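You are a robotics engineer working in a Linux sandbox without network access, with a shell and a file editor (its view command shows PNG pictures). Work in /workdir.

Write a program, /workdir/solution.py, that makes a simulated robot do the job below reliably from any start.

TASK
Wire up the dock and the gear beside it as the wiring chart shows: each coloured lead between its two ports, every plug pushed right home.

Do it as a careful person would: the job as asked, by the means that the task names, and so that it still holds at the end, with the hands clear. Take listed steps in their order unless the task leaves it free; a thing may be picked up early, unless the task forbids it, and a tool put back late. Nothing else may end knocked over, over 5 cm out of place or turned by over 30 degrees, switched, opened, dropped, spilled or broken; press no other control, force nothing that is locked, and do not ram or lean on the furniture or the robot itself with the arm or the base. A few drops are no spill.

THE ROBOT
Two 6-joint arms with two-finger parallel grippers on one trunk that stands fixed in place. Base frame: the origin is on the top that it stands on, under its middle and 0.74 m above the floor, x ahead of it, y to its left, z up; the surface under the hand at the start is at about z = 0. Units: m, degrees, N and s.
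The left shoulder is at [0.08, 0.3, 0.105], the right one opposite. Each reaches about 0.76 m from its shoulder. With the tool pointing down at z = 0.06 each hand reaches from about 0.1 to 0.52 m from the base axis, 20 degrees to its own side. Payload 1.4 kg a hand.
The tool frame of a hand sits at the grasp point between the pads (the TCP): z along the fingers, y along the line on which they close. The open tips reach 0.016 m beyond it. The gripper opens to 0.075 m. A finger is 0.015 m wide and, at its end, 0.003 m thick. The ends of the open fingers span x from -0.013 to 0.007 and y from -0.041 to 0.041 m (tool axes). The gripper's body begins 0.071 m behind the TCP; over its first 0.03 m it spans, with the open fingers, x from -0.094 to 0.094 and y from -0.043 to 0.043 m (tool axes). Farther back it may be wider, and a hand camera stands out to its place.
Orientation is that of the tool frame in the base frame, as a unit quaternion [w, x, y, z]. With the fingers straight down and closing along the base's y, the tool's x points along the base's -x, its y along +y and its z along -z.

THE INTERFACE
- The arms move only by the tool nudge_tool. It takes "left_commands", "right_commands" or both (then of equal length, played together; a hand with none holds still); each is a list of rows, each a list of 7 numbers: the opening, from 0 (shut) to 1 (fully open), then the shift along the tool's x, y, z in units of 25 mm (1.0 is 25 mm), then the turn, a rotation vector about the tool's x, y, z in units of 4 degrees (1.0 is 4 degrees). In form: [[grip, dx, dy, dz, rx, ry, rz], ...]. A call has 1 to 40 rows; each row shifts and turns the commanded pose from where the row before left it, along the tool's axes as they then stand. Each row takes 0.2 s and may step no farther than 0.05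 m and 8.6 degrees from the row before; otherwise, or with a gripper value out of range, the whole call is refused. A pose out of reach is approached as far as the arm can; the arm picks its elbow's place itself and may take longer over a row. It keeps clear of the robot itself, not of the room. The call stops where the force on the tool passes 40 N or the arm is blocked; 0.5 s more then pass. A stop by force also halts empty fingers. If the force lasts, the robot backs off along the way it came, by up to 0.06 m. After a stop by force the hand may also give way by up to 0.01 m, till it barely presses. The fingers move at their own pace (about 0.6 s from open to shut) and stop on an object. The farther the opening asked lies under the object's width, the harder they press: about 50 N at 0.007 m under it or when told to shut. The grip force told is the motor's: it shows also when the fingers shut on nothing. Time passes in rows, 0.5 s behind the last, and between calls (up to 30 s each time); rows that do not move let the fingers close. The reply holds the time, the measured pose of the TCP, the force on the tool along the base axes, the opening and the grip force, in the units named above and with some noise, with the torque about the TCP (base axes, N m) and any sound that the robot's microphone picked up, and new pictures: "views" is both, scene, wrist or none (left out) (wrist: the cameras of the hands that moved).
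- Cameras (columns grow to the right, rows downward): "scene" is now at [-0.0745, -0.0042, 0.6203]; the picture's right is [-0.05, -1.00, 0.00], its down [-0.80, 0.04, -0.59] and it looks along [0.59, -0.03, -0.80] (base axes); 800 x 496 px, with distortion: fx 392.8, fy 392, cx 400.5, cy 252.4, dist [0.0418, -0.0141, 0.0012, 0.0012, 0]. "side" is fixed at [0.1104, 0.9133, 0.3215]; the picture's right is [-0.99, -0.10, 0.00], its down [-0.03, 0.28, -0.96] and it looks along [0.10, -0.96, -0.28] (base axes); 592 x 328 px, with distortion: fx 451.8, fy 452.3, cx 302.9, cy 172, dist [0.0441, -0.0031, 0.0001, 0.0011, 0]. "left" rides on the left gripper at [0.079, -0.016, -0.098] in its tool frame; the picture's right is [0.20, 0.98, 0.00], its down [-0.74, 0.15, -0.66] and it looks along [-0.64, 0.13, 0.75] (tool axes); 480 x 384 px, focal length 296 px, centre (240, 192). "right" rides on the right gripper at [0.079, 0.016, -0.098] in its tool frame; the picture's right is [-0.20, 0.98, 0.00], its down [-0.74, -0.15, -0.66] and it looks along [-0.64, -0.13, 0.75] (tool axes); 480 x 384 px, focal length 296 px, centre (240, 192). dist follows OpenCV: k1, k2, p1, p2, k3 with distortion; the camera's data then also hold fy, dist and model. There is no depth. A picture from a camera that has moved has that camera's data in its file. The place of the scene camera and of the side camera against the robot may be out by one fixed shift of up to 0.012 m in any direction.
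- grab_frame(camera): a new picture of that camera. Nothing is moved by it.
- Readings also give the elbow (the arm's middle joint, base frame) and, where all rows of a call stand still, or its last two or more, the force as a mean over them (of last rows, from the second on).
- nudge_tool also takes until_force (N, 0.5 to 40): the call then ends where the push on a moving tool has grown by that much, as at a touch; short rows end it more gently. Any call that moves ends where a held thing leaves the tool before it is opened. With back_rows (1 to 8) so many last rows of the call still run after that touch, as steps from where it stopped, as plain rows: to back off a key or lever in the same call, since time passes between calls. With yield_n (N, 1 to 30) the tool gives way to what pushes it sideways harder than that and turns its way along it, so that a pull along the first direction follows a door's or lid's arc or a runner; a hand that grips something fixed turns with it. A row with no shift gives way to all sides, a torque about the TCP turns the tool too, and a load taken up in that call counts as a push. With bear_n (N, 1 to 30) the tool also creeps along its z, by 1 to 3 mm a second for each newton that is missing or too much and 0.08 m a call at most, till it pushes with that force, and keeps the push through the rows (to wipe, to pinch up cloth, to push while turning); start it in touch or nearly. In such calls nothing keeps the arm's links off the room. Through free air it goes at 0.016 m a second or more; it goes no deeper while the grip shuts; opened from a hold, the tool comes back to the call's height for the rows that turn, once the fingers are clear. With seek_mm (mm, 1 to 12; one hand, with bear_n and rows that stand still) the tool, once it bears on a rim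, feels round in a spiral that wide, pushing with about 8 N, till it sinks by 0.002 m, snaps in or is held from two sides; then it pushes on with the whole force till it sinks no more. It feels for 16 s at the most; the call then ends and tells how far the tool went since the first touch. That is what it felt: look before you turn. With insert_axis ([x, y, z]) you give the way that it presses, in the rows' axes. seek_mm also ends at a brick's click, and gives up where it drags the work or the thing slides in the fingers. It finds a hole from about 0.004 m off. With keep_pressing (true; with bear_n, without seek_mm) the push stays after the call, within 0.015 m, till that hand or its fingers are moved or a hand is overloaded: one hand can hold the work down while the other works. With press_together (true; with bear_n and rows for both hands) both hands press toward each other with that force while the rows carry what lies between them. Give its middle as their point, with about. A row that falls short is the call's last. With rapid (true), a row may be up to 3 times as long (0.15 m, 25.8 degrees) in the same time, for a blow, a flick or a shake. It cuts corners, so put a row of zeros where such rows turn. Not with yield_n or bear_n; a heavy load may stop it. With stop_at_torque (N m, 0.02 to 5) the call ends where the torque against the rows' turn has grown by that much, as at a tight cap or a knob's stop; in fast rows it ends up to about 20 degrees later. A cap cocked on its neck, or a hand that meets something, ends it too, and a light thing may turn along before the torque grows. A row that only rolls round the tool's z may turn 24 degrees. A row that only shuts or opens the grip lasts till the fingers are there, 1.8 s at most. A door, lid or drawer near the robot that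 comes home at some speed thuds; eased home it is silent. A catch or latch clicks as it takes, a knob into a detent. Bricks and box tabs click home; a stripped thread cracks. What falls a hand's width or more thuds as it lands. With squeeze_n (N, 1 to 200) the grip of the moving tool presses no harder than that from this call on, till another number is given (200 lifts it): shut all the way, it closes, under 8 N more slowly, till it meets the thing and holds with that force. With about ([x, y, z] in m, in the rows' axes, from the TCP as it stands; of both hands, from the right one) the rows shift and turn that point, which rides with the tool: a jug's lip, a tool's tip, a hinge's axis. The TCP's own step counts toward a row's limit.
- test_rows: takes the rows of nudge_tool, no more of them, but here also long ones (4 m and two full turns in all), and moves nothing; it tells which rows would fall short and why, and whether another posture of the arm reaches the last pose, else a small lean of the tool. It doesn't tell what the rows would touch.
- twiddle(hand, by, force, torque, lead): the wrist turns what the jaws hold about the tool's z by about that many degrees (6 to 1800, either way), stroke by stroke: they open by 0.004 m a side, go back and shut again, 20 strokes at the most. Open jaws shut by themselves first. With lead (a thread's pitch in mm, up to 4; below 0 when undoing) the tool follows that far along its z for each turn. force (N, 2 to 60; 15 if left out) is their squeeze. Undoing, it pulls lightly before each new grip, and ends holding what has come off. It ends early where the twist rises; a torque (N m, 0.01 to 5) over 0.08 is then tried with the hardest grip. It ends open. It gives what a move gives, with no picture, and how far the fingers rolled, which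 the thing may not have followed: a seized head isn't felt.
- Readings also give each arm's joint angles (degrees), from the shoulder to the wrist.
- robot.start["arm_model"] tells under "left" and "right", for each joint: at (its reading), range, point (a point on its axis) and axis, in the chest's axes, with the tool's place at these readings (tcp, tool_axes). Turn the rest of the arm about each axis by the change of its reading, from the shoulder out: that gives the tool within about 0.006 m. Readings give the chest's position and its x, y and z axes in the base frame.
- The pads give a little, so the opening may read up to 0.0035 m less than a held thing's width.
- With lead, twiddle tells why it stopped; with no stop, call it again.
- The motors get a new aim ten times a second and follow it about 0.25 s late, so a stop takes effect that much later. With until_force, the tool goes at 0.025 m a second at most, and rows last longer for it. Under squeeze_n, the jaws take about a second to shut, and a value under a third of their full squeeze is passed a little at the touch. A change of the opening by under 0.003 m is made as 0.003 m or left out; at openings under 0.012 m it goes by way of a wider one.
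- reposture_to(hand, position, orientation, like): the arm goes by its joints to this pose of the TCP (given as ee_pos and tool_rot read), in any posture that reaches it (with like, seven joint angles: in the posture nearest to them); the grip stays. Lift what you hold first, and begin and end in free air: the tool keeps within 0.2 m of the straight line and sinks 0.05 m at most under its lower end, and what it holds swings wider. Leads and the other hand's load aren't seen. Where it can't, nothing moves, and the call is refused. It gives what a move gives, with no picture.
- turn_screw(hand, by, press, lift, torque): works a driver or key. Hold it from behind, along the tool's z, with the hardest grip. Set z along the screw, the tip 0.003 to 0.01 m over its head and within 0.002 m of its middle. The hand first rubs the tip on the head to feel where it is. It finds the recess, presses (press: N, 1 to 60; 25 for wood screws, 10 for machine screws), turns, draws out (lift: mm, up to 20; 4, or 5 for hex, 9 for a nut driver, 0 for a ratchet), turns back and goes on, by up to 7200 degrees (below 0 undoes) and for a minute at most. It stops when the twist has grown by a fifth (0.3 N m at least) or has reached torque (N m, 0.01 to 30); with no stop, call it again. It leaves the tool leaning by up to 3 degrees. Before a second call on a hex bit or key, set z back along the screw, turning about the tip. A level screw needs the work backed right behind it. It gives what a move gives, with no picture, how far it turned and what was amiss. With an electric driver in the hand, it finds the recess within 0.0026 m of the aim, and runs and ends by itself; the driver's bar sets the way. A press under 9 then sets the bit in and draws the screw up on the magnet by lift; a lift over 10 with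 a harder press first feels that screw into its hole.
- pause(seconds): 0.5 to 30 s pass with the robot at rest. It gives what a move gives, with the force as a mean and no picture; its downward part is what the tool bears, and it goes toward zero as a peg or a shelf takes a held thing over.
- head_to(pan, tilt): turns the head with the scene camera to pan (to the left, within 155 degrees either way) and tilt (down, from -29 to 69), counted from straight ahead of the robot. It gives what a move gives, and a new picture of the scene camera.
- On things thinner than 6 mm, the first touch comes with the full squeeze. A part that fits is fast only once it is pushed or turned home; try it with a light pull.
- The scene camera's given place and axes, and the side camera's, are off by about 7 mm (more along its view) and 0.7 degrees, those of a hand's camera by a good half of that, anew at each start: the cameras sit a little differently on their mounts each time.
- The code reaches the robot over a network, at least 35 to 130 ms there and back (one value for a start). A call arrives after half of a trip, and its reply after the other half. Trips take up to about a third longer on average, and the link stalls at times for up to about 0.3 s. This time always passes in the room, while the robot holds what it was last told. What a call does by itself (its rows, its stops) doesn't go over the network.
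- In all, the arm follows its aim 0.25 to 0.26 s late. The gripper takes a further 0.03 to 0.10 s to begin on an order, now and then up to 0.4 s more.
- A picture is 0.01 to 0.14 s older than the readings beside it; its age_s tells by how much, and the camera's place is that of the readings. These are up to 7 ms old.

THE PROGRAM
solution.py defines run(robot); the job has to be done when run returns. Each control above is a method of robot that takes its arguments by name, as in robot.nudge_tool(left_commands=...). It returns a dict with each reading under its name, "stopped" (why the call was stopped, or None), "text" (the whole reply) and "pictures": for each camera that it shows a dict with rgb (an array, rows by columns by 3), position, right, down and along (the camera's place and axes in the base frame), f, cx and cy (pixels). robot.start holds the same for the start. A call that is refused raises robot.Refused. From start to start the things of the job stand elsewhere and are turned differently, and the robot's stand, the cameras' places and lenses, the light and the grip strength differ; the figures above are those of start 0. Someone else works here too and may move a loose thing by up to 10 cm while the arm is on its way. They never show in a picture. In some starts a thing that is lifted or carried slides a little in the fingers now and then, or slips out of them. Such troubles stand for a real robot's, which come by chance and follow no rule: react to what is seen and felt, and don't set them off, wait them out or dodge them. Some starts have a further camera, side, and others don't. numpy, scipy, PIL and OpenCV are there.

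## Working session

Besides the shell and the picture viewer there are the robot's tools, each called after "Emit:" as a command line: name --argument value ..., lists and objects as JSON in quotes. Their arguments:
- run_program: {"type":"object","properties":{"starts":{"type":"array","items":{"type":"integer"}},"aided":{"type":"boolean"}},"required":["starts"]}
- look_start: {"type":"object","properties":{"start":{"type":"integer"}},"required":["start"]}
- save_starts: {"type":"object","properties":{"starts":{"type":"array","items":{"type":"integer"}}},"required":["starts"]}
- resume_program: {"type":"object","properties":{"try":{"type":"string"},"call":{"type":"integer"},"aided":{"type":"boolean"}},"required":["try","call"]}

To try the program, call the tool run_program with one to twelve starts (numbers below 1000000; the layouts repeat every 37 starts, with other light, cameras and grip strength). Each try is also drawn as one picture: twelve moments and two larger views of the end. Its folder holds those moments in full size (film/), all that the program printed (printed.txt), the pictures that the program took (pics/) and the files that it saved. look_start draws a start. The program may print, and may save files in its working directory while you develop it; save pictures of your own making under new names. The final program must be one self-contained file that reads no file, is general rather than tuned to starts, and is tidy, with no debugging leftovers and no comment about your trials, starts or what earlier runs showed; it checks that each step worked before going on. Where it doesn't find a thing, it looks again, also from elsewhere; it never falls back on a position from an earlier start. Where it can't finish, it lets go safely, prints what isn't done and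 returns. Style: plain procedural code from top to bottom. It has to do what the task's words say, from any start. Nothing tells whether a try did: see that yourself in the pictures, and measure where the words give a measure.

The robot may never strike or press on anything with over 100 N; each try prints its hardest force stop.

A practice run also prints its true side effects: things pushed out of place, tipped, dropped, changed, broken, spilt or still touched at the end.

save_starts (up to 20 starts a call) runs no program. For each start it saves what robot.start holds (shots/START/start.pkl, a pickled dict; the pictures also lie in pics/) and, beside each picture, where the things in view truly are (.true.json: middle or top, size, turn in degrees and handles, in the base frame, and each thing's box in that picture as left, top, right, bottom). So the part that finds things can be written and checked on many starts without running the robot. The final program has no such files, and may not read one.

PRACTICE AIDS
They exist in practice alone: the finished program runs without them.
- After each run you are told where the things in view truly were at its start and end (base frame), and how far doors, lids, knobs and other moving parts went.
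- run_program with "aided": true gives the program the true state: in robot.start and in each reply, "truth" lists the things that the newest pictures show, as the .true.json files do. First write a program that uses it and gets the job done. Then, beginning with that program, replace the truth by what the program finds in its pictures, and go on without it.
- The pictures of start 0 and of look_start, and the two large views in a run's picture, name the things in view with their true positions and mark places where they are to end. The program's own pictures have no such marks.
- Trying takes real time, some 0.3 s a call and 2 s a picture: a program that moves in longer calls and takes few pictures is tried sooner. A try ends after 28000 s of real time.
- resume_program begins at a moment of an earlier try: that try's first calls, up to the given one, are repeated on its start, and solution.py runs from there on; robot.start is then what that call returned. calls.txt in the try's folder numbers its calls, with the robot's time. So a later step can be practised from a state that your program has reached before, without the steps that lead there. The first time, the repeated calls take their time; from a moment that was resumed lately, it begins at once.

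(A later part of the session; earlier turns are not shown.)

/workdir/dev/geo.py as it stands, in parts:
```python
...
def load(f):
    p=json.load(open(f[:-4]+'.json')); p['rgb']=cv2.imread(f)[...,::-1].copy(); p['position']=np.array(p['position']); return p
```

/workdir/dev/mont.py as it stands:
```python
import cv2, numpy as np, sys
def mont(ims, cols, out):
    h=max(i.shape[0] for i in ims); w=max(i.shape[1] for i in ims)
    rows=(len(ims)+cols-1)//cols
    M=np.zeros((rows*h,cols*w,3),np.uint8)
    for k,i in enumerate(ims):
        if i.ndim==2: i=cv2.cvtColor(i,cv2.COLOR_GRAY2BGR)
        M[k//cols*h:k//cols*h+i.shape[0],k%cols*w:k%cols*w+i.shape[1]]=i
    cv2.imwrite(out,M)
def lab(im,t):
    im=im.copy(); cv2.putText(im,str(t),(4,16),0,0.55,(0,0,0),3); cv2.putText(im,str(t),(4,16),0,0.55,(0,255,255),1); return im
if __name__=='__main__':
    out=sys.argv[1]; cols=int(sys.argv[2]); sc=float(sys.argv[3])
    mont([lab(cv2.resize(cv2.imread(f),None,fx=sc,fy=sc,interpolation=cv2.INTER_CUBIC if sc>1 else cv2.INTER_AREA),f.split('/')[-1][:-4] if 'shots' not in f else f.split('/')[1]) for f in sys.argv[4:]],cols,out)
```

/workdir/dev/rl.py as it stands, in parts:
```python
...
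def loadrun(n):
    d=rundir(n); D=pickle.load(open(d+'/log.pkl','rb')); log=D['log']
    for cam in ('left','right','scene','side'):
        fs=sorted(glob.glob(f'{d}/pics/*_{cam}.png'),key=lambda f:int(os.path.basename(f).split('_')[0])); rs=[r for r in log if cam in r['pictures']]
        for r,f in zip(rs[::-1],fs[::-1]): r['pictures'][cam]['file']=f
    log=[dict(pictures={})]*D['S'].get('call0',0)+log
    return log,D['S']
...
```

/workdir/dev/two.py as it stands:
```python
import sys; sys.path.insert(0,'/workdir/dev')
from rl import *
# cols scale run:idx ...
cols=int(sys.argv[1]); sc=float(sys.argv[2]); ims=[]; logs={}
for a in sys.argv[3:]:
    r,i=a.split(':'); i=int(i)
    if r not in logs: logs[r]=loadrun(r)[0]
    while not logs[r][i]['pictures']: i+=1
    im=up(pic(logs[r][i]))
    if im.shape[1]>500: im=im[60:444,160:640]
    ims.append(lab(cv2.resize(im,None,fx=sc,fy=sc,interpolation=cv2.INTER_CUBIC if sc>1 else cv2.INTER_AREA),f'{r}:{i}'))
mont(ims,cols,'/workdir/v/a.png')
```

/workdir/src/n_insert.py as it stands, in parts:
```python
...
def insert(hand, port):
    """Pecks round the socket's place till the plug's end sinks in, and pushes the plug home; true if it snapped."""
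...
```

Emit:
run_program --starts '[7,12,34,35,30,6,11,15,17,20]'

```text
start 7: the program ran to its end; ended at 1986 s after 1296 calls; force stops 0; side effects: none; picture: runs/042_start7/film.png
truly, at the start (base frame, m): green lead middle [0.418, 0.015, 0.003]; green plug middle [0.381, 0.16, 0.006], turned 4.0 degrees; green plug middle [0.434, 0.156, 0.006], turned 4.0 degrees; blue lead middle [0.137, 0.02, 0.003]; blue plug middle [0.102, 0.163, 0.006], turned 4.0 degrees; blue plug middle [0.154, 0.158, 0.006], turned 4.0 degrees; red lead middle [0.279, -0.169, 0.003]; red plug middle [0.329, -0.031, 0.006], turned -30.0 degrees; red plug middle [0.37, -0.064, 0.006], turned -30.0 degrees; yellow lead middle [0.277, -0.283, 0.005]; yellow plug middle [0.237, -0.141, 0.007], turned 5.0 degrees; yellow plug middle [0.29, -0.142, 0.007], turned 6.0 degrees; black lead middle [0.234, -0.369, 0.003]; black plug middle [0.136, -0.258, 0.007], turned 33.0 degrees; black plug middle [0.185, -0.241, 0.007], turned 29.0 degrees; purple lead middle [0.425, -0.46, 0.003]
truly, at the end (base frame, m): green lead middle [0.327, 0.126, 0.012]; green plug middle [0.458, 0.245, 0.03], turned -90.0 degrees; green plug middle [0.458, 0.015, 0.03], turned -90.0 degrees; blue lead middle [0.32, 0.038, 0.013]; blue plug middle [0.455, 0.125, 0.03], turned -90.0 degrees; blue plug middle [0.455, -0.035, 0.029], turned -90.0 degrees; red lead middle [0.322, -0.181, 0.011]; red plug middle [0.455, -0.085, 0.029], turned -90.0 degrees; red plug middle [0.455, -0.267, 0.03], turned -90.0 degrees; yellow lead middle [0.336, -0.279, 0.012]; yellow plug middle [0.457, -0.135, 0.03], turned -89.0 degrees; yellow plug middle [0.457, -0.352, 0.03], turned -90.0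 degrees; black lead middle [0.357, -0.341, 0.018]; black plug middle [0.456, -0.185, 0.03], turned -90.0 degrees; black plug middle [0.455, -0.495, 0.03], turned -93.0 degrees; purple lead middle [0.319, -0.476, 0.01]

start 12: the program ran to its end; ended at 1101 s after 831 calls; force stops 0; side effects: none; picture: runs/042_start12/film.png
truly, at the start (base frame, m): green lead middle [0.41, 0.149, 0.005]; green plug middle [0.461, 0.238, 0.006], turned 0.0 degrees; green plug middle [0.513, 0.23, 0.006], turned 0.0 degrees; blue lead middle [0.349, 0.009, 0.003]; blue plug middle [0.242, 0.11, 0.006], turned 37.0 degrees; blue plug middle [0.289, 0.135, 0.006], turned 37.0 degrees; red lead middle [0.311, -0.276, 0.003]; red plug middle [0.357, -0.137, 0.006], turned -30.0 degrees; red plug middle [0.399, -0.17, 0.006], turned -27.0 degrees; yellow lead middle [0.281, -0.32, 0.004]; yellow plug middle [0.227, -0.182, 0.007], turned 12.0 degrees; yellow plug middle [0.28, -0.178, 0.007], turned 14.0 degrees; black lead middle [0.101, -0.488, 0.003]; black plug middle [0.156, -0.352, 0.007], turned -32.0 degrees; black plug middle [0.196, -0.386, 0.007], turned -32.0 degrees; purple lead middle [0.321, -0.629, 0.003]
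truly, at the end (base frame, m): green lead middle [0.365, 0.051, 0.016]; green plug middle [0.458, 0.145, 0.03], turned -90.0 degrees; green plug middle [0.458, -0.085, 0.029], turned -90.0 degrees; blue lead middle [0.32, -0.062, 0.012]; blue plug middle [0.455, 0.025, 0.03], turned -90.0 degrees; blue plug middle [0.455, -0.135, 0.03], turned -90.0 degrees; red lead middle [0.347, -0.328, 0.011]; red plug middle [0.455, -0.185, 0.03], turned -89.0 degrees; red plug middle [0.455, -0.367, 0.03], turned -90.0 degrees; yellow lead middle [0.33, -0.352, 0.011]; yellow plug middle [0.457, -0.235, 0.03], turned -90.0 degrees; yellow plug middle [0.457, -0.452, 0.03], turned -90.0 degrees; black lead middle [0.422, -0.477, 0.035]; black plug middle [0.456, -0.596, 0.03], turned 175.0 degrees; black plug middle [0.456, -0.285, 0.03], turned -89.0 degrees; purple lead middle [0.319, -0.588, 0.012]

start 34: the program ran to its end; ended at 757 s after 544 calls; force stops 0; side effects: none; picture: runs/042_start34/film.png
truly, at the start (base frame, m): green lead middle [0.376, 0.283, 0.003]; green plug middle [0.401, 0.43, 0.006], turned -21.0 degrees; green plug middle [0.449, 0.406, 0.006], turned -18.0 degrees; blue lead middle [0.373, 0.324, 0.005]; blue plug middle [0.289, 0.444, 0.006], turned 21.0 degrees; blue plug middle [0.34, 0.459, 0.006], turned 25.0 degrees; red lead middle [0.437, -0.065, 0.003]; red plug middle [0.385, 0.051, 0.006], turned 39.0 degrees; red plug middle [0.431, 0.078, 0.006], turned 39.0 degrees; yellow lead middle [0.309, -0.175, 0.003]; yellow plug middle [0.3, -0.027, 0.007], turned -6.0 degrees; yellow plug middle [0.35, -0.04, 0.007], turned -6.0 degrees; black lead middle [0.421, -0.5, 0.003]; black plug middle [0.365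, -0.364, 0.007], turned 12.0 degrees; black plug middle [0.418, -0.361, 0.007], turned 12.0 degrees; purple lead middle [0.437, -0.349, 0.029]
truly, at the end (base frame, m): green lead middle [0.345, 0.211, 0.013]; green plug middle [0.458, 0.345, 0.03], turned -89.0 degrees; green plug middle [0.458, 0.115, 0.03], turned -90.0 degrees; blue lead middle [0.358, 0.208, 0.014]; blue plug middle [0.455, 0.225, 0.03], turned -90.0 degrees; blue plug middle [0.455, 0.065, 0.03], turned -90.0 degrees; red lead middle [0.343, -0.09, 0.012]; red plug middle [0.455, 0.015, 0.03], turned -90.0 degrees; red plug middle [0.456, -0.167, 0.03], turned -90.0 degrees; yellow lead middle [0.33, -0.156, 0.013]; yellow plug middle [0.457, -0.035, 0.03], turned -90.0 degrees; yellow plug middle [0.458, -0.252, 0.03], turned -90.0 degrees; black lead middle [0.341, -0.249, 0.011]; black plug middle [0.456, -0.085, 0.03], turned -90.0 degrees; black plug middle [0.455, -0.396, 0.03], turned -90.0 degrees; purple lead middle [0.397, -0.401, 0.014]

start 35: the program ran to its end; ended at 723 s after 556 calls; force stops 0; side effects: none; picture: runs/042_start35/film.png
truly, at the start (base frame, m): green lead middle [0.291, 0.482, 0.003]; green plug middle [0.325, 0.631, 0.006], turned -32.0 degrees; green plug middle [0.365, 0.597, 0.006], turned -32.0 degrees; blue lead middle [0.197, 0.44, 0.003]; blue plug middle [0.228, 0.583, 0.006], turned -22.0 degrees; blue plug middle [0.273, 0.556, 0.006], turned -22.0 degrees; red lead middle [0.399, 0.09, 0.003]; red plug middle [0.389, 0.236, 0.006], turned -6.0 degrees; red plug middle [0.44, 0.223, 0.006], turned -6.0 degrees; yellow lead middle [0.148, 0.09, 0.003]; yellow plug middle [0.198, 0.23, 0.007], turned -29.0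 degrees; yellow plug middle [0.239, 0.198, 0.007], turned -29.0 degrees; black lead middle [0.092, -0.065, 0.004]; black plug middle [0.128, 0.077, 0.007], turned -25.0 degrees; black plug middle [0.173, 0.049, 0.007], turned -24.0 degrees; purple lead middle [0.385, -0.226, 0.003]
truly, at the end (base frame, m): green lead middle [0.327, 0.418, 0.014]; green plug middle [0.458, 0.545, 0.03], turned -90.0 degrees; green plug middle [0.458, 0.315, 0.03], turned -90.0 degrees; blue lead middle [0.32, 0.339, 0.012]; blue plug middle [0.456, 0.425, 0.03], turned -90.0 degrees; blue plug middle [0.455, 0.265, 0.03], turned -90.0 degrees; red lead middle [0.322, 0.12, 0.012]; red plug middle [0.456, 0.215, 0.03], turned -90.0 degrees; red plug middle [0.455, 0.033, 0.03], turned -90.0 degrees; yellow lead middle [0.324, 0.051, 0.014]; yellow plug middle [0.457, 0.165, 0.03], turned -89.0 degrees; yellow plug middle [0.457, -0.052, 0.03], turned -90.0 degrees; black lead middle [0.34, -0.044, 0.012]; black plug middle [0.456, 0.115, 0.03], turned -90.0 degrees; black plug middle [0.456, -0.196, 0.03], turned -91.0 degrees; purple lead middle [0.319, -0.188, 0.012]

start 30: the program ran to its end; ended at 771 s after 553 calls; force stops 0; side effects: none; picture: runs/042_start30/film.png
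truly, at the start (base frame, m): green lead middle [0.36, 0.164, 0.003]; green plug middle [0.396, 0.309, 0.006], turned -24.0 degrees; green plug middle [0.44, 0.281, 0.006], turned -24.0 degrees; blue lead middle [0.109, -0.011, 0.003]; blue plug middle [0.111, 0.136, 0.006], turned -11.0 degrees; blue plug middle [0.161, 0.119, 0.006], turned -11.0 degrees; red lead middle [0.395, -0.153, 0.003]; red plug middle [0.332, -0.021, 0.006], turned 16.0 degrees; red plug middle [0.384, -0.015, 0.006], turned 16.0 degrees; yellow lead middle [0.308, -0.2, 0.003]; yellow plug middle [0.224, -0.077, 0.007], turned 24.0 degrees; yellow plug middle [0.275, -0.063, 0.007], turned 24.0 degrees; black lead middle [0.219, -0.369, 0.003]; black plug middle [0.197, -0.224, 0.007], turned -1.0 degrees; black plug middle [0.249, -0.233, 0.007], turned -1.0 degrees; purple lead middle [0.338, -0.513, 0.003]
truly, at the end (base frame, m): green lead middle [0.348, 0.132, 0.012]; green plug middle [0.458, 0.015, 0.03], turned -90.0 degrees; green plug middle [0.458, 0.245, 0.03], turned -89.0 degrees; blue lead middle [0.32, 0.038, 0.012]; blue plug middle [0.455, 0.125, 0.03], turned -90.0 degrees; blue plug middle [0.455, -0.035, 0.03], turned -90.0 degrees; red lead middle [0.39, -0.2, 0.013]; red plug middle [0.456, -0.085, 0.03], turned -90.0 degrees; red plug middle [0.456, -0.267, 0.03], turned -90.0 degrees; yellow lead middle [0.331, -0.261, 0.015]; yellow plug middle [0.458, -0.135, 0.03], turned -90.0 degrees; yellow plug middle [0.458, -0.352, 0.03], turned -90.0 degrees; black lead middle [0.34, -0.344, 0.013]; black plug middle [0.456, -0.185, 0.03], turned -90.0 degrees; black plug middle [0.456, -0.496, 0.03], turned -90.0 degrees; purple lead middle [0.319, -0.486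, 0.011]

start 6: the program ran to its end; ended at 696 s after 498 calls; force stops 0; side effects: none; picture: runs/042_start6/film.png
truly, at the start (base frame, m): green lead middle [0.424, 0.275, 0.003]; green plug middle [0.361, 0.404, 0.006], turned 26.0 degrees; green plug middle [0.412, 0.419, 0.006], turned 26.0 degrees; blue lead middle [0.31, 0.387, 0.003]; blue plug middle [0.299, 0.533, 0.006], turned -5.0 degrees; blue plug middle [0.35, 0.52, 0.006], turned -5.0 degrees; red lead middle [0.294, -0.002, 0.004]; red plug middle [0.361, 0.131, 0.006], turned -33.0 degrees; red plug middle [0.393, 0.089, 0.006], turned -35.0 degrees; yellow lead middle [0.231, 0.015, 0.004]; yellow plug middle [0.184, 0.156, 0.007], turned 9.0 degrees; yellow plug middle [0.237, 0.155, 0.007], turned 8.0 degrees; black lead middle [0.286, -0.266, 0.004]; black plug middle [0.209, -0.139, 0.007], turned 18.0 degrees; black plug middle [0.262, -0.13, 0.007], turned 20.0 degrees; purple lead middle [0.249, -0.238, 0.004]
truly, at the end (base frame, m): green lead middle [0.326, 0.326, 0.012]; green plug middle [0.458, 0.445, 0.03], turned -90.0 degrees; green plug middle [0.458, 0.215, 0.03], turned -90.0 degrees; blue lead middle [0.34, 0.255, 0.021]; blue plug middle [0.455, 0.325, 0.03], turned -90.0 degrees; blue plug middle [0.456, 0.165, 0.03], turned -90.0 degrees; red lead middle [0.387, -0.042, 0.024]; red plug middle [0.455, 0.115, 0.03], turned -90.0 degrees; red plug middle [0.455, -0.067, 0.03], turned -90.0 degrees; yellow lead middle [0.325, -0.046, 0.012]; yellow plug middle [0.458, 0.065, 0.03], turned -90.0 degrees; yellow plug middle [0.457, -0.152, 0.03], turned -90.0 degrees; black lead middle [0.343, -0.159, 0.012]; black plug middle [0.456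, 0.015, 0.03], turned -89.0 degrees; black plug middle [0.456, -0.296, 0.03], turned -90.0 degrees; purple lead middle [0.329, -0.24, 0.013]

start 11: the program ran to its end; ended at 679 s after 603 calls; force stops 0; side effects: none; picture: runs/042_start11/film.png
truly, at the start (base frame, m): green lead middle [0.247, 0.149, 0.003]; green plug middle [0.147, 0.252, 0.006], turned -4.0 degrees; green plug middle [0.199, 0.241, 0.006], turned -4.0 degrees; blue lead middle [0.265, 0.283, 0.003]; blue plug middle [0.289, 0.428, 0.006], turned -23.0 degrees; blue plug middle [0.333, 0.4, 0.006], turned -23.0 degrees; red lead middle [0.294, -0.071, 0.003]; red plug middle [0.285, 0.075, 0.006], turned -6.0 degrees; red plug middle [0.335, 0.061, 0.006], turned -6.0 degrees; yellow lead middle [0.15, -0.156, 0.003]; yellow plug middle [0.145, -0.007, 0.007], turned -8.0 degrees; yellow plug middle [0.195, -0.022, 0.007], turned -8.0 degrees; black lead middle [0.267, -0.362, 0.004]; black plug middle [0.185, -0.237, 0.007], turned 23.0 degrees; black plug middle [0.237, -0.228, 0.007], turned 22.0 degrees; purple lead middle [0.352, -0.448, 0.004]
truly, at the end (base frame, m): green lead middle [0.283, 0.207, 0.013]; green plug middle [0.408, 0.345, 0.03], turned -90.0 degrees; green plug middle [0.408, 0.115, 0.03], turned -90.0 degrees; blue lead middle [0.274, 0.118, 0.012]; blue plug middle [0.405, 0.225, 0.03], turned -90.0 degrees; blue plug middle [0.405, 0.065, 0.03], turned -90.0 degrees; red lead middle [0.288, -0.09, 0.013]; red plug middle [0.406, 0.015, 0.03], turned -90.0 degrees; red plug middle [0.405, -0.167, 0.03], turned -90.0 degrees; yellow lead middle [0.281, -0.159, 0.016]; yellow plug middle [0.408, -0.035, 0.03], turned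 -90.0 degrees; yellow plug middle [0.407, -0.252, 0.03], turned -90.0 degrees; black lead middle [0.306, -0.262, 0.017]; black plug middle [0.404, -0.086, 0.03], turned -88.0 degrees; black plug middle [0.406, -0.396, 0.03], turned -90.0 degrees; purple lead middle [0.319, -0.337, 0.02]

start 15: the program ran to its end; ended at 733 s after 532 calls; force stops 0; side effects: none; picture: runs/042_start15/film.png
truly, at the start (base frame, m): green lead middle [0.439, 0.176, 0.024]; green plug middle [0.376, 0.295, 0.006], turned 32.0 degrees; green plug middle [0.425, 0.316, 0.006], turned 32.0 degrees; blue lead middle [0.372, 0.245, 0.003]; blue plug middle [0.341, 0.389, 0.006], turned 2.0 degrees; blue plug middle [0.393, 0.383, 0.006], turned 2.0 degrees; red lead middle [0.316, -0.158, 0.003]; red plug middle [0.366, -0.021, 0.006], turned -30.0 degrees; red plug middle [0.407, -0.054, 0.006], turned -30.0 degrees; yellow lead middle [0.194, -0.185, 0.004]; yellow plug middle [0.208, -0.039, 0.007], turned -15.0 degrees; yellow plug middle [0.256, -0.06, 0.007], turned -15.0 degrees; black lead middle [0.173, -0.333, 0.003]; black plug middle [0.163, -0.187, 0.007], turned -6.0 degrees; black plug middle [0.213, -0.2, 0.007], turned -6.0 degrees; purple lead middle [0.357, -0.377, 0.003]
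truly, at the end (base frame, m): green lead middle [0.342, 0.209, 0.011]; green plug middle [0.458, 0.345, 0.03], turned -90.0 degrees; green plug middle [0.458, 0.115, 0.03], turned -90.0 degrees; blue lead middle [0.375, 0.169, 0.016]; blue plug middle [0.455, 0.225, 0.03], turned -90.0 degrees; blue plug middle [0.455, 0.065, 0.03], turned -91.0 degrees; red lead middle [0.322, -0.085, 0.012]; red plug middle [0.455, 0.015, 0.03], turned -90.0 degrees; red plug middle [0.455, -0.167, 0.03], turned -90.0 degrees; yellow lead middle [0.358, -0.201, 0.02]; yellow plug middle [0.458, -0.035, 0.03], turned -90.0 degrees; yellow plug middle [0.458, -0.252, 0.03], turned -90.0 degrees; black lead middle [0.377, -0.198, 0.019]; black plug middle [0.456, -0.085, 0.03], turned -90.0 degrees; black plug middle [0.456, -0.395, 0.03], turned -92.0 degrees; purple lead middle [0.319, -0.383, 0.011]

start 17: the program ran to its end; ended at 946 s after 683 calls; force stops 0; side effects: none; picture: runs/042_start17/film.png
truly, at the start (base frame, m): green lead middle [0.367, 0.092, 0.003]; green plug middle [0.36, 0.241, 0.006], turned -7.0 degrees; green plug middle [0.41, 0.227, 0.006], turned -7.0 degrees; blue lead middle [0.319, 0.227, 0.003]; blue plug middle [0.358, 0.342, 0.006], turned 2.0 degrees; blue plug middle [0.411, 0.335, 0.006], turned 2.0 degrees; red lead middle [0.39, -0.072, 0.003]; red plug middle [0.376, 0.073, 0.006], turned -4.0 degrees; red plug middle [0.427, 0.062, 0.006], turned -5.0 degrees; yellow lead middle [0.227, -0.176, 0.003]; yellow plug middle [0.222, -0.027, 0.007], turned -8.0 degrees; yellow plug middle [0.272, -0.042, 0.007], turned -8.0 degrees; black lead middle [0.155, -0.393, 0.003]; black plug middle [0.22,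 -0.261, 0.007], turned -36.0 degrees; black plug middle [0.257, -0.298, 0.007], turned -36.0 degrees; purple lead middle [0.379, -0.448, 0.003]
truly, at the end (base frame, m): green lead middle [0.405, 0.181, 0.02]; green plug middle [0.458, 0.115, 0.03], turned -90.0 degrees; green plug middle [0.458, 0.345, 0.03], turned -90.0 degrees; blue lead middle [0.355, 0.146, 0.047]; blue plug middle [0.455, 0.225, 0.03], turned -89.0 degrees; blue plug middle [0.455, 0.065, 0.03], turned -91.0 degrees; red lead middle [0.376, -0.107, 0.014]; red plug middle [0.456, 0.015, 0.03], turned -90.0 degrees; red plug middle [0.455, -0.167, 0.03], turned -90.0 degrees; yellow lead middle [0.331, -0.161, 0.014]; yellow plug middle [0.458, -0.035, 0.03], turned -90.0 degrees; yellow plug middle [0.457, -0.252, 0.03], turned -90.0 degrees; black lead middle [0.34, -0.243, 0.013]; black plug middle [0.456, -0.085, 0.03], turned -90.0 degrees; black plug middle [0.456, -0.396, 0.03], turned -90.0 degrees; purple lead middle [0.319, -0.379, 0.012]

start 20: the program ran to its end; ended at 1246 s after 948 calls; force stops 0; side effects: none; picture: runs/042_start20/film.png
truly, at the start (base frame, m): green lead middle [0.232, 0.021, 0.004]; green plug middle [0.278, 0.165, 0.006], turned -21.0 degrees; green plug middle [0.317, 0.13, 0.006], turned -26.0 degrees; blue lead middle [0.252, 0.109, 0.004]; blue plug middle [0.256, 0.26, 0.006], turned -12.0 degrees; blue plug middle [0.303, 0.232, 0.006], turned -9.0 degrees; red lead middle [0.291, -0.2, 0.003]; red plug middle [0.318, -0.055, 0.006], turned -21.0 degrees; red plug middle [0.363, -0.082, 0.006], turned -21.0 degrees; yellow lead middle [0.201, -0.279, 0.003]; yellow plug middle [0.174, -0.133, 0.007],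 turned 1.0 degrees; yellow plug middle [0.226, -0.14, 0.007], turned -3.0 degrees; black lead middle [0.261, -0.532, 0.003]; purple lead middle [0.367, -0.527, 0.003]; purple plug middle [0.311, -0.397, 0.007], turned 20.0 degrees; purple plug middle [0.363, -0.387, 0.007], turned 20.0 degrees
truly, at the end (base frame, m): green lead middle [0.277, 0.124, 0.012]; green plug middle [0.408, 0.245, 0.03], turned -90.0 degrees; green plug middle [0.408, 0.015, 0.03], turned -90.0 degrees; blue lead middle [0.284, 0.045, 0.014]; blue plug middle [0.406, -0.035, 0.03], turned -90.0 degrees; blue plug middle [0.405, 0.125, 0.03], turned -90.0 degrees; red lead middle [0.305, -0.237, 0.019]; red plug middle [0.405, -0.085, 0.03], turned -89.0 degrees; red plug middle [0.404, -0.266, 0.03], turned -93.0 degrees; yellow lead middle [0.276, -0.256, 0.015]; yellow plug middle [0.407, -0.135, 0.03], turned -90.0 degrees; yellow plug middle [0.407, -0.352, 0.03], turned -90.0 degrees; black lead middle [0.29, -0.345, 0.012]; black plug middle [0.406, -0.185, 0.03], turned -89.0 degrees; black plug middle [0.405, -0.496, 0.03], turned -91.0 degrees; purple lead middle [0.275, -0.505, 0.011]
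```

```bash
cd /workdir && W=200 ./lg 41_9 183 310 | grep -v "peck" | head -24; W=200 ./lg 41_9 183 310 | grep peck | sed -n '1p;14,$p'
```

```text
183 look_closely right -> black [-310.5 -239.5 6.5] yaw 90.2 sure 0.79 clutter 0
187 take right 0.0240 -> 0.0119 off [-0.1 0.2 -0.1] F [1 1 3]
190 carry right 0.0240 -> True
193 take_in_two_grips right 0.0240 -> 0.0119 [-231.5 -282 6.5] yaw 90.0 off [-0.5 -1.9 -0.2]
196 rear_rise right black -> None tilt 37.3 tcp in plug [-28.9 0 11.2]
202 feel [-8.4 -1.4 6.1] [-3.5 -0.7 9.3] [-3 -0.8 9.6] [-2.3 -0.9 9.8] [-6 -0.5 9.6] True
243 push False [2.3 -2 -2.6] [3.2 -2 -2.3]
270 plug_in right black 6 -> False
274 put_away right black -> None
279 choose_plug -> black [-84.8 -120.9 6.5] yaw 43.4 sure 0.86 [6]
282 look_closely right -> black [-81.8 -128.4 6.5] yaw 42.6 sure 0.89 clutter 2
286 take right 0.0240 -> 0.0119 off [0.3 0.1 0.1] F [-0 0 4]
289 rear_rise right black -> 0.0033 tilt 45.1 tcp in plug [-26.7 0 10.9]
298 feel [-8.6 -2.7 4.6] [2.3 -1.2 14.2] [9.7 -2 21] [-5.6 0.3 9.1] [0.7 0.9 15.3] [1.2 0.5 15.8] [1.7 0.4 16.6] [-2.1 1.1 16.8] True
309 push True [5.2 -1.5 2.4] [6.5 -1.6 2.8] [8 -1.8 3.5] [12.5 -2.3 4.2] [12.3 -2.4 3.3] [9.4 -0.9 2] [8.3 -0.1 1.3]
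309 plug_in right black 6 -> True
206 peck 0.0 0.3 [-5.5 -2.3 0.4] [-2.1 -0.5 0.3] [-0.5 0.4 -2.2] [1.3 -0.4 -0.7] [-8 1 -1]
302 peck 0.0 0.3 [-4.5 -1.3 0.2] [-2.5 -1 0.1] [1.2 -0.4 0.1] [3.8 -1.3 1.9] [-11 0 0]
```

```bash
cd /workdir; ./an 42 | cut -c1-330; cat runs/042_*/printed.txt | head
```

```text
== 042_start11 plain 12

== 042_start12 plain 10
185 red(-84,3,79) Lr186c0x56 t070 LOST191 DRAG(-75,3,81) Lr194(-57,0,71)c0x48 t030 DRAG(-95,-110,71) Lr204(-21,-63,54) t168 inr7T@228p1
324 green(36,429,88) Ll326-
331 black(-277,-183,57) Lr334 t120 R120 inr6F@420p13
429 black(-148,-224,-104) Lr433-
539 None
544 None t022 DRAG(-241,-234,134)
555 FOLLOW black(-241,-234,134) Lr557(-272,-206,136) t120 PASS(-89,-365,30) Lr568(-140,-294,46)c0x84x88 t120 inr10T@592p1 ?5=6.2 ?5=5.9 NOSNAP624[15,-1,1] anewF POP625 PRESS5 ?5=inf
654 yellow(-90,-2,18) Lr655 t150 BLOCK705 NOSNAP708[8,-1,4] BLOCK720 NOSNAP723[14,-0,2] anewF anewT inr5T@733p5
== 042_start15 plain 10
224 black(-232,-211,59) Lr225c0x-9x-5x-1 t018 DRAG(-241,-266,82) Lr234(-226,-265,65) t120 inr6T@258p1
263 yellow(-194,-142,102) Lr264c86x30 t028 DRAG(-185,-254,91) Lr273(-173,-246,88) t150 inr8T@298p1
== 042_start17 plain 11
360 blue(7,46,0) Ll362-
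399 green(-70,212,81) Ll400c1x-1 t020 DRAG(-77,155,73) Ll409(-87,161,88)c1x63x67 t006 DRAG(-87,161,88) Ll416(-73,160,76)c2x60x64 t109 R109 inl0F@519p13
561 green(-240,154,132) Lr562c149x-6x40x44 t011 DRAG(-233,166,131) Lr569(-230,175,134)c149x-11x45x49 t025 DRAG(-150,92,133) Lr579(-228,166,139)c69x-12x-8x44 t109 R109 inr2T@610p1
== 042_start20 plain 6
62 purple(-71,-289,106) Lr63 t120 R123 NOSNAP107[4,-0,-4] NOSNAP122[6,-0,1] anewF anewT inr11T@133p2
138 purple(-97,-366,94) Lr139 t120 PASS(-153,-317,30) Lr149(-156,-301,71)c53 t120 R120 inr9T@179p1
184 black(-209,-298,110) Lr185c0x-3x75x79 t015 DRAG(-168,-380,110) Lr194(-172,-359,111)c42x28x32 t015 DRAG(-136,-451,111) Lr204(-84,-405,77) t120 R123 inr10T@286p9
291 black(-234,-330,93) Lr292 t120 PASS(-137,-161,-30) Lr302(-169,-148,-139)c21 t120 PASS(-149,-140,90) Lr312(-158,-157,145)c0x44 t027 DRAG(-91,-218,136) Lr321(-59,-206,101) t120 R120 inr6T@351p1
417 yellow(-199,-38,79) Lr418c50x37 t020 DRAG(-197,-116,88) Lr427(-217,-92,102)c40x32x91 t027 DRAG(-179,-212,107) Lr437(-146,-176,72)c25x0x4 t150 R150 inr8T@483p3
488 yellow(-253,-30,87) Lr489 t150 R150 NOSNAP530[5,-0,-4] NOSNAP545[9,-0,2] anewF anewT inr5T@558p2
660 None
665 None
665 FOLLOW None Ll669(-116,297,66)c60x-8x-4x0
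669 SEARCH blue(-116,297,66) Ll670(-116,297,67)c61x-8x-4x0 t020 DRAG(-126,228,85) Ll679(-106,225,69) t170 R170 inl1T@710p1 ?4=4.6 ?4=None POP729 anewF PRESS4 ?4=inf
== 042_start30 plain 11
154 black(-280,-128,88) Lr155c0x66 reach t- DRAG(-275,-124,88) Lr159(-273,-125,88) t118 inr6T@184p1
397 green(-23,390,65) Ll398 t110 R110 NOFEEL419 inl2F@420p0
== 042_start34 plain 9
64 black(-56,-354,96) Lr65c87x66x70x74 DRAG- t121 R119 inr10T@96p1
261 red(-50,82,129) Lr262 t185 R167 inr7T@333p7
479 green(-15,119,15) Ll480c0x55 t020 DRAG(-134,79,13) Ll490(-90,-18,-50)c0x-13 t022 DRAG(-126,53,-66) Ll499(-97,34,-31) t108 inl2T@523p1
== 042_start35 plain 11
450 green(-153,427,59) Ll451c1 t107 inl0T@475p1 ?6=2.7
== 042_start6 plain 10
387 None
392 None
392 FOLLOW None Ll396(-173,434,86)
396 SEARCH blue(-173,434,86) Ll397(-173,434,86) t168 inl1T@421p1
426 None
431 None
431 FOLLOW None Ll435(-121,419,81)
435 SEARCH blue(-121,419,81) Ll436(-121,419,80) t168 inl3T@460p1
== 042_start7 plain 10
137 black(-302,-139,117) Lr138 t120 R- Lr147(-288,-140,119) reach t- DRAG(-288,-140,119) Lr151(-287,-140,118) t118 R120 NOSNAP195[4,-0,-2] anewT inr10T@206p2
211 black(-388,-100,135) Ll214-
253 yellow(-245,-57,100) Lr254c39 t149 R150 NOSNAP291[5,-1,-2] anewT inr5T@304p1
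376 black(-388,-100,134) Ll379-
384 green(-47,255,93) Ll387 t109 R110 inl2F@473p13
586 None
623 None
628 None
628 FOLLOW None Lr650- Lr659- Lr668- Lr670- Lr674- Lr679- Lr691- Ll698- Lr703-
710 SEARCH None ?6=inf
731 None
734 FOLLOW None Lr770- Lr775- Lr786- Lr790- Lr793-
801 SEARCH None ?6=inf
820 None Lr842- Lr852(-384,-310,-97)
852 SEARCH black(-384,-310,-97) Lr855-
860 None t000 DRAG(-197,-230,105)
869 FOLLOW black(-197,-230,105) Lr872-
877 None
877 FOLLOW None Lr883- Ll888- Lr913- Lr918- Ll923- Lr930- Lr939-
951 SEARCH None ?6=inf
968 black(104,581,-3) Ll972-
975 None t022 DRAG(-144,-348,165)
986 FOLLOW black(-144,-348,165) Lr988-
```

```bash
cd /workdir && ./an 42_7 980 2000 | cut -c1-400;  ./an 42_20 700 2000 | cut -c1-400; for s in 7 11 12 20; do echo $s $(grep look_at_port runs/042_start$s/dbg.txt | tail -12 | awk '{printf "%s:%.1f ",$3,$5*1000}'); done; rm -f v/a.png; python3 dev/two.py 3 0.9 42_7:136 42_7:211 42_7:623 42_7:852 42_6:387 42_20:660
```

```text
== 042_start7 plain 1
 t022 DRAG(-144,-348,165)
986 FOLLOW black(-144,-348,165) Lr988-
== 042_start20 plain 1
 inl1T@710p1 ?4=4.6 ?4=None POP729 anewF PRESS4 ?4=inf
7 0:-0.5 1:-1.2 2:-0.5 3:0.4 4:0.8 5:0.9 6:0.0 7:-0.3 8:-0.6 9:-0.8 10:-1.7 11:0.4
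11 0:-0.7 1:-1.5 2:-0.5 3:-1.1 4:-0.1 5:0.6 6:0.6 7:-0.1 8:-0.3 9:-0.4 10:-3.2 11:-0.8
12 0:-1.0 1:-1.3 2:0.6 3:-1.1 4:-0.1 5:-0.7 6:-1.7 7:-0.4 8:-3.2 9:-0.0 10:-0.9 11:0.1
20 0:-1.3 1:-2.2 2:-0.8 3:-1.0 4:0.2 5:1.1 6:-2.4 7:0.8 8:-0.6 9:-0.1 10:-1.7 11:0.2
```

View /workdir/v/a.png

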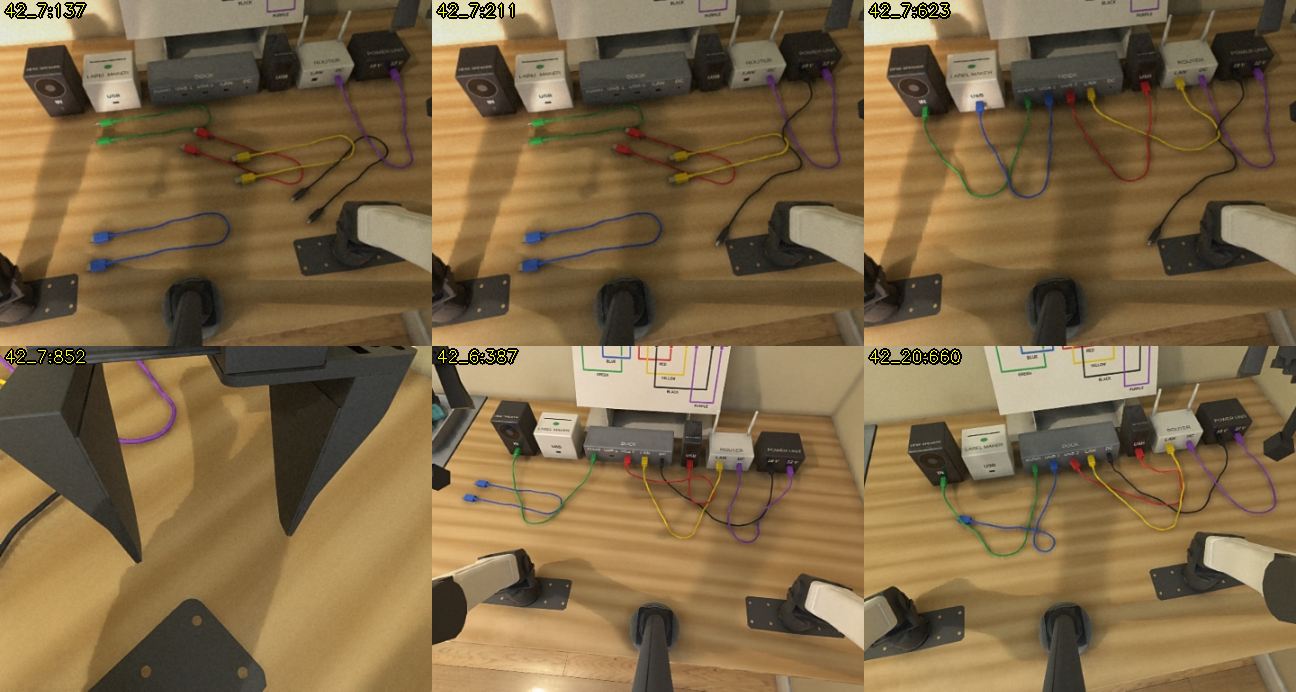

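```bash
cd /workdir && W=250 ./lg 42_12 604 640; grep -n "pop" runs/042_start12/dbg.txt runs/042_start20/dbg.txt | cut -c1-100; W=250 ./lg 42_20 718 745; rm -f v/a.png; python3 dev/two.py 2 1.2 42_12:606 42_12:607 42_20:720 42_20:721
```

```text
604 look_at_port 4 -> -0.0000
605 look_at_port 5 -> 0.0062
606 look_at_port 5 True -> 0.0059
624 push False [10.6 -0.7 3.2] [13.1 -2 3.6] [17.4 -2.6 4.2] [19.3 -2.6 4] [19.7 -3.1 4.2] [19.8 -2.6 4.3] [20.1 -2.9 4.7] [18.5 -2.3 2.9] [16.3 -1.6 1.4] [15.1 -0.9 0.7]
624 push_anew right 5 0.0071 -> False
625 >> heard: pop
629 put_away right yellow -> None
629 press_again 5 0.0059 -> None
630 look_at_port 6 -> -0.0023
631 look_at_port 7 -> -0.0003
632 look_at_port 8 -> -0.0028
633 look_at_port 9 -> 0.0000
634 look_at_port 10 -> -0.0009
635 look_at_port 11 -> 0.0002
638 look_at_port 0 -> -0.0011
639 look_at_port 1 -> -0.0014
runs/042_start12/dbg.txt:177:625    >> heard: pop
runs/042_start20/dbg.txt:208:729    >> heard: pop
718 look_at_port 2 -> -0.0009
721 look_at_port 3 -> -0.0009
722 look_at_port 4 -> 0.0046
723 look_at_port 4 True -> None
729 >> heard: pop
731 push_anew right 4 0.0044 -> False
736 put_away right red -> None
736 press_again 4 0.0046 -> None
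737 look_at_port 5 -> 0.0011
738 look_at_port 6 -> -0.0019
739 look_at_port 7 -> 0.0005
740 look_at_port 8 -> -0.0004
741 look_at_port 9 -> -0.0001
742 look_at_port 10 -> -0.0020
743 look_at_port 11 -> -0.0000
```

```bash
cd /workdir && rm -f v/a.png; python3 dev/two.py 2 1.3 42_12:605 42_12:606 42_20:722 42_20:723; grep -c "heard" runs/042_start12/dbg.txt; W=250 ./lg 42_12 60 600 | grep -B3 "plug_in right yellow 5" | cut -c1-250;  W=250 ./lg 42_20 60 700 | grep -B2 "plug_in right red 4\|plug_in left red 4" | cut -c1-250; python3 - <<'EOF'
import sys; sys.path.insert(0,'/workdir/dev')
from rl import *
for run,i in (('42_12',605),('42_20',722)):
    log,_=loadrun(run); print(pickle.loads(log[i]['state'])['snapped'], [ (n,l) for n,r in enumerate(log) for l in r['text'].split('\n') if l.startswith('heard') and n<740])
EOF
```

```text
1
166 feel [-9.3 -1.1 3.2] [0.8 1.8 10.7] [1.3 1.6 11.5] [1.8 1.4 12.2] [-0 2.3 13.2] True
170 peck 0.0 0.3 [-6.6 -1 -1.1] [-1.6 -0.9 0.6] [1.2 -0.2 -0.2] [3.1 -1.1 1.7] [2 2 -5]
180 push True [4.4 -1 2.4] [5.4 -1.5 2.8] [9.1 -1.3 3.3] [11.4 -1.8 3.6] [13.2 -1.9 4] [14.7 -2.2 3.9] [16.1 -1.9 3.7] [15.3 -1.8 2.4] [13.8 -0.7 1.1] [12.8 -0.3 0]
180 plug_in right yellow 5 -> True
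405 peck 0.0 0.3 [-6.8 -2.6 -1] [-0.8 -0.5 -0.6] [1.2 0.3 0.3] [3.4 -1.7 1.7] [-8 2 -2]
412 push True [4.6 -2.5 2.1] [6.9 -2.6 2.7] [8.8 -3 3.2] [13 -3.5 3.9] [12.9 -3.5 2.8] [10.4 -1.8 1.2] [9 -0.9 0.4]
412 plug_in right red 4 -> True
{0, 1, 2, 3, 4, 6, 7, 8, 9, 10, 11} [(84, 'heard: snap'), (114, 'heard: snap'), (144, 'heard: snap'), (179, 'heard: snap'), (225, 'heard: snap'), (255, 'heard: snap'), (286, 'heard: snap'), (316, 'heard: snap'), (459, 'heard: snap'), (500, 'heard: snap'), (531, 'heard: snap'), (589, 'heard: snap'), (625, 'heard: pop'), (730, 'heard: snap')]
{0, 1, 2, 3, 4, 5, 6, 7, 8, 9, 10, 11} [(130, 'heard: snap'), (176, 'heard: snap'), (283, 'heard: snap'), (348, 'heard: snap'), (379, 'heard: snap'), (409, 'heard: snap'), (480, 'heard: snap'), (555, 'heard: snap'), (584, 'heard: snap'), (623, 'heard: snap'), (652, 'heard: snap'), (707, 'heard: snap'), (729, 'heard: pop')]
```

View /workdir/v/a.png

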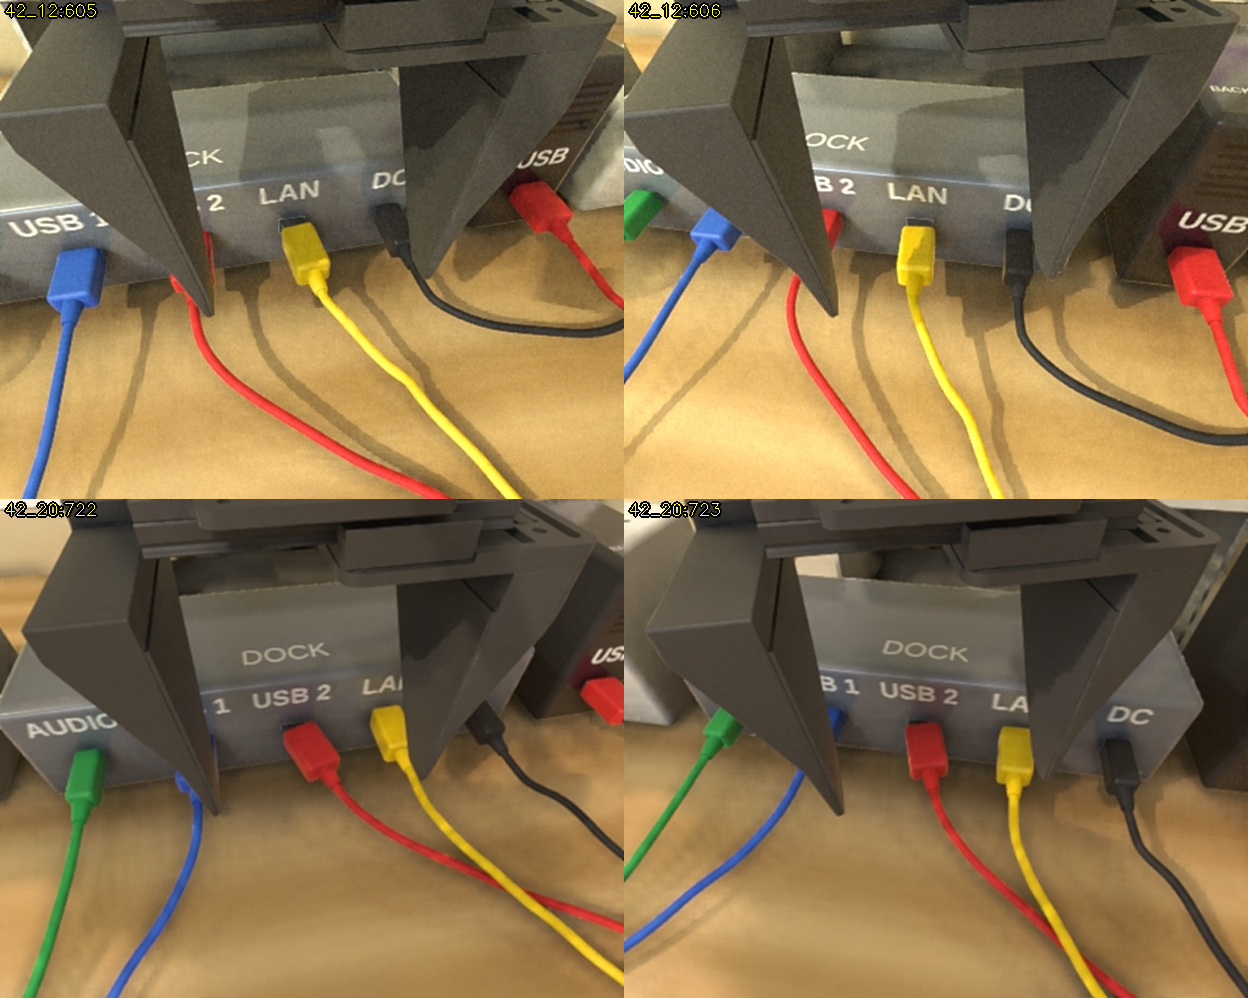

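```bash
cd /workdir && f=$(ls shots/0/pics/*scene*.true.json | head -1); python3 -c "
import json;d=json.load(open('$f'));d=d if isinstance(d,list) else d.get('things',d)
print([t for t in d if 'plug' in t['name']][:1])"; ls runs/042_start11; python3 - <<'EOF'
import glob,re,numpy as np,collections
D=collections.defaultdict(list)
for f in glob.glob('/workdir/runs/042_*/dbg.txt')+glob.glob('/workdir/runs/039_*/dbg.txt'):
    L=[l.split() for l in open(f) if 'look_at_port' in l and 'True' not in l][-12:]
    for w in L:
        if w[4] not in('inf','None'): D[int(w[2])].append(float(w[4])*1000)
for p in sorted(D): print(p,np.sort(D[p]).round(1))
EOF
```

```text
[{'name': 'green plug', 'centre': [0.342, 0.387, 0.006], 'size': [0.012, 0.012, 0.052], 'yaw': 33.0, 'tilt': 90, 'foot_top_z': [0.0, 0.012], 'box': [163, 270, 193, 286]}]
calls.txt
dbg.txt
film
film.png
log.pkl
pics
printed.txt
solution.py
0 [-1.5 -1.3 -1.2 -1.  -1.  -0.8 -0.8 -0.7 -0.7 -0.6 -0.5 -0.5 -0.5 -0. ]
1 [-2.7 -2.2 -2.1 -1.6 -1.5 -1.4 -1.4 -1.3 -1.2 -1.2 -1.2 -1.1 -1.   0.4]
2 [-1.2 -0.9 -0.8 -0.8 -0.8 -0.6 -0.6 -0.5 -0.5 -0.4 -0.3 -0.1  0.4  0.6]
3 [-1.8 -1.3 -1.1 -1.1 -1.1 -1.1 -1.  -1.  -0.8 -0.6 -0.5 -0.5 -0.1  0.4]
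4 [-0.5 -0.2 -0.1 -0.1 -0.1  0.   0.1  0.1  0.1  0.2  0.3  0.5  0.8]
5 [-8.3 -2.2 -1.2 -0.7 -0.4 -0.   0.3  0.4  0.6  0.6  0.8  0.9  1.1]
6 [-2.4 -2.2 -2.1 -2.  -1.7 -1.7 -1.2 -1.  -0.3  0.   0.3  0.6  2.7]
7 [-0.9 -0.6 -0.4 -0.3 -0.2 -0.2 -0.1 -0.1 -0.1 -0.1  0.2  0.3  0.8]
8 [-3.2 -3.1 -0.6 -0.6 -0.6 -0.6 -0.5 -0.4 -0.3 -0.2 -0.2 -0.2  0.   0.4]
9 [-0.9 -0.8 -0.5 -0.4 -0.4 -0.4 -0.3 -0.2 -0.1 -0.  -0.   0.2  0.7  0.8]
10 [-3.7 -3.3 -3.2 -3.1 -2.3 -2.  -1.7 -1.7 -1.7 -1.5 -1.4 -1.1 -0.9 -0.8]
11 [-1.  -0.8 -0.7 -0.3 -0.3  0.1  0.1  0.2  0.2  0.4  0.4  0.4  0.9  1.1]
```

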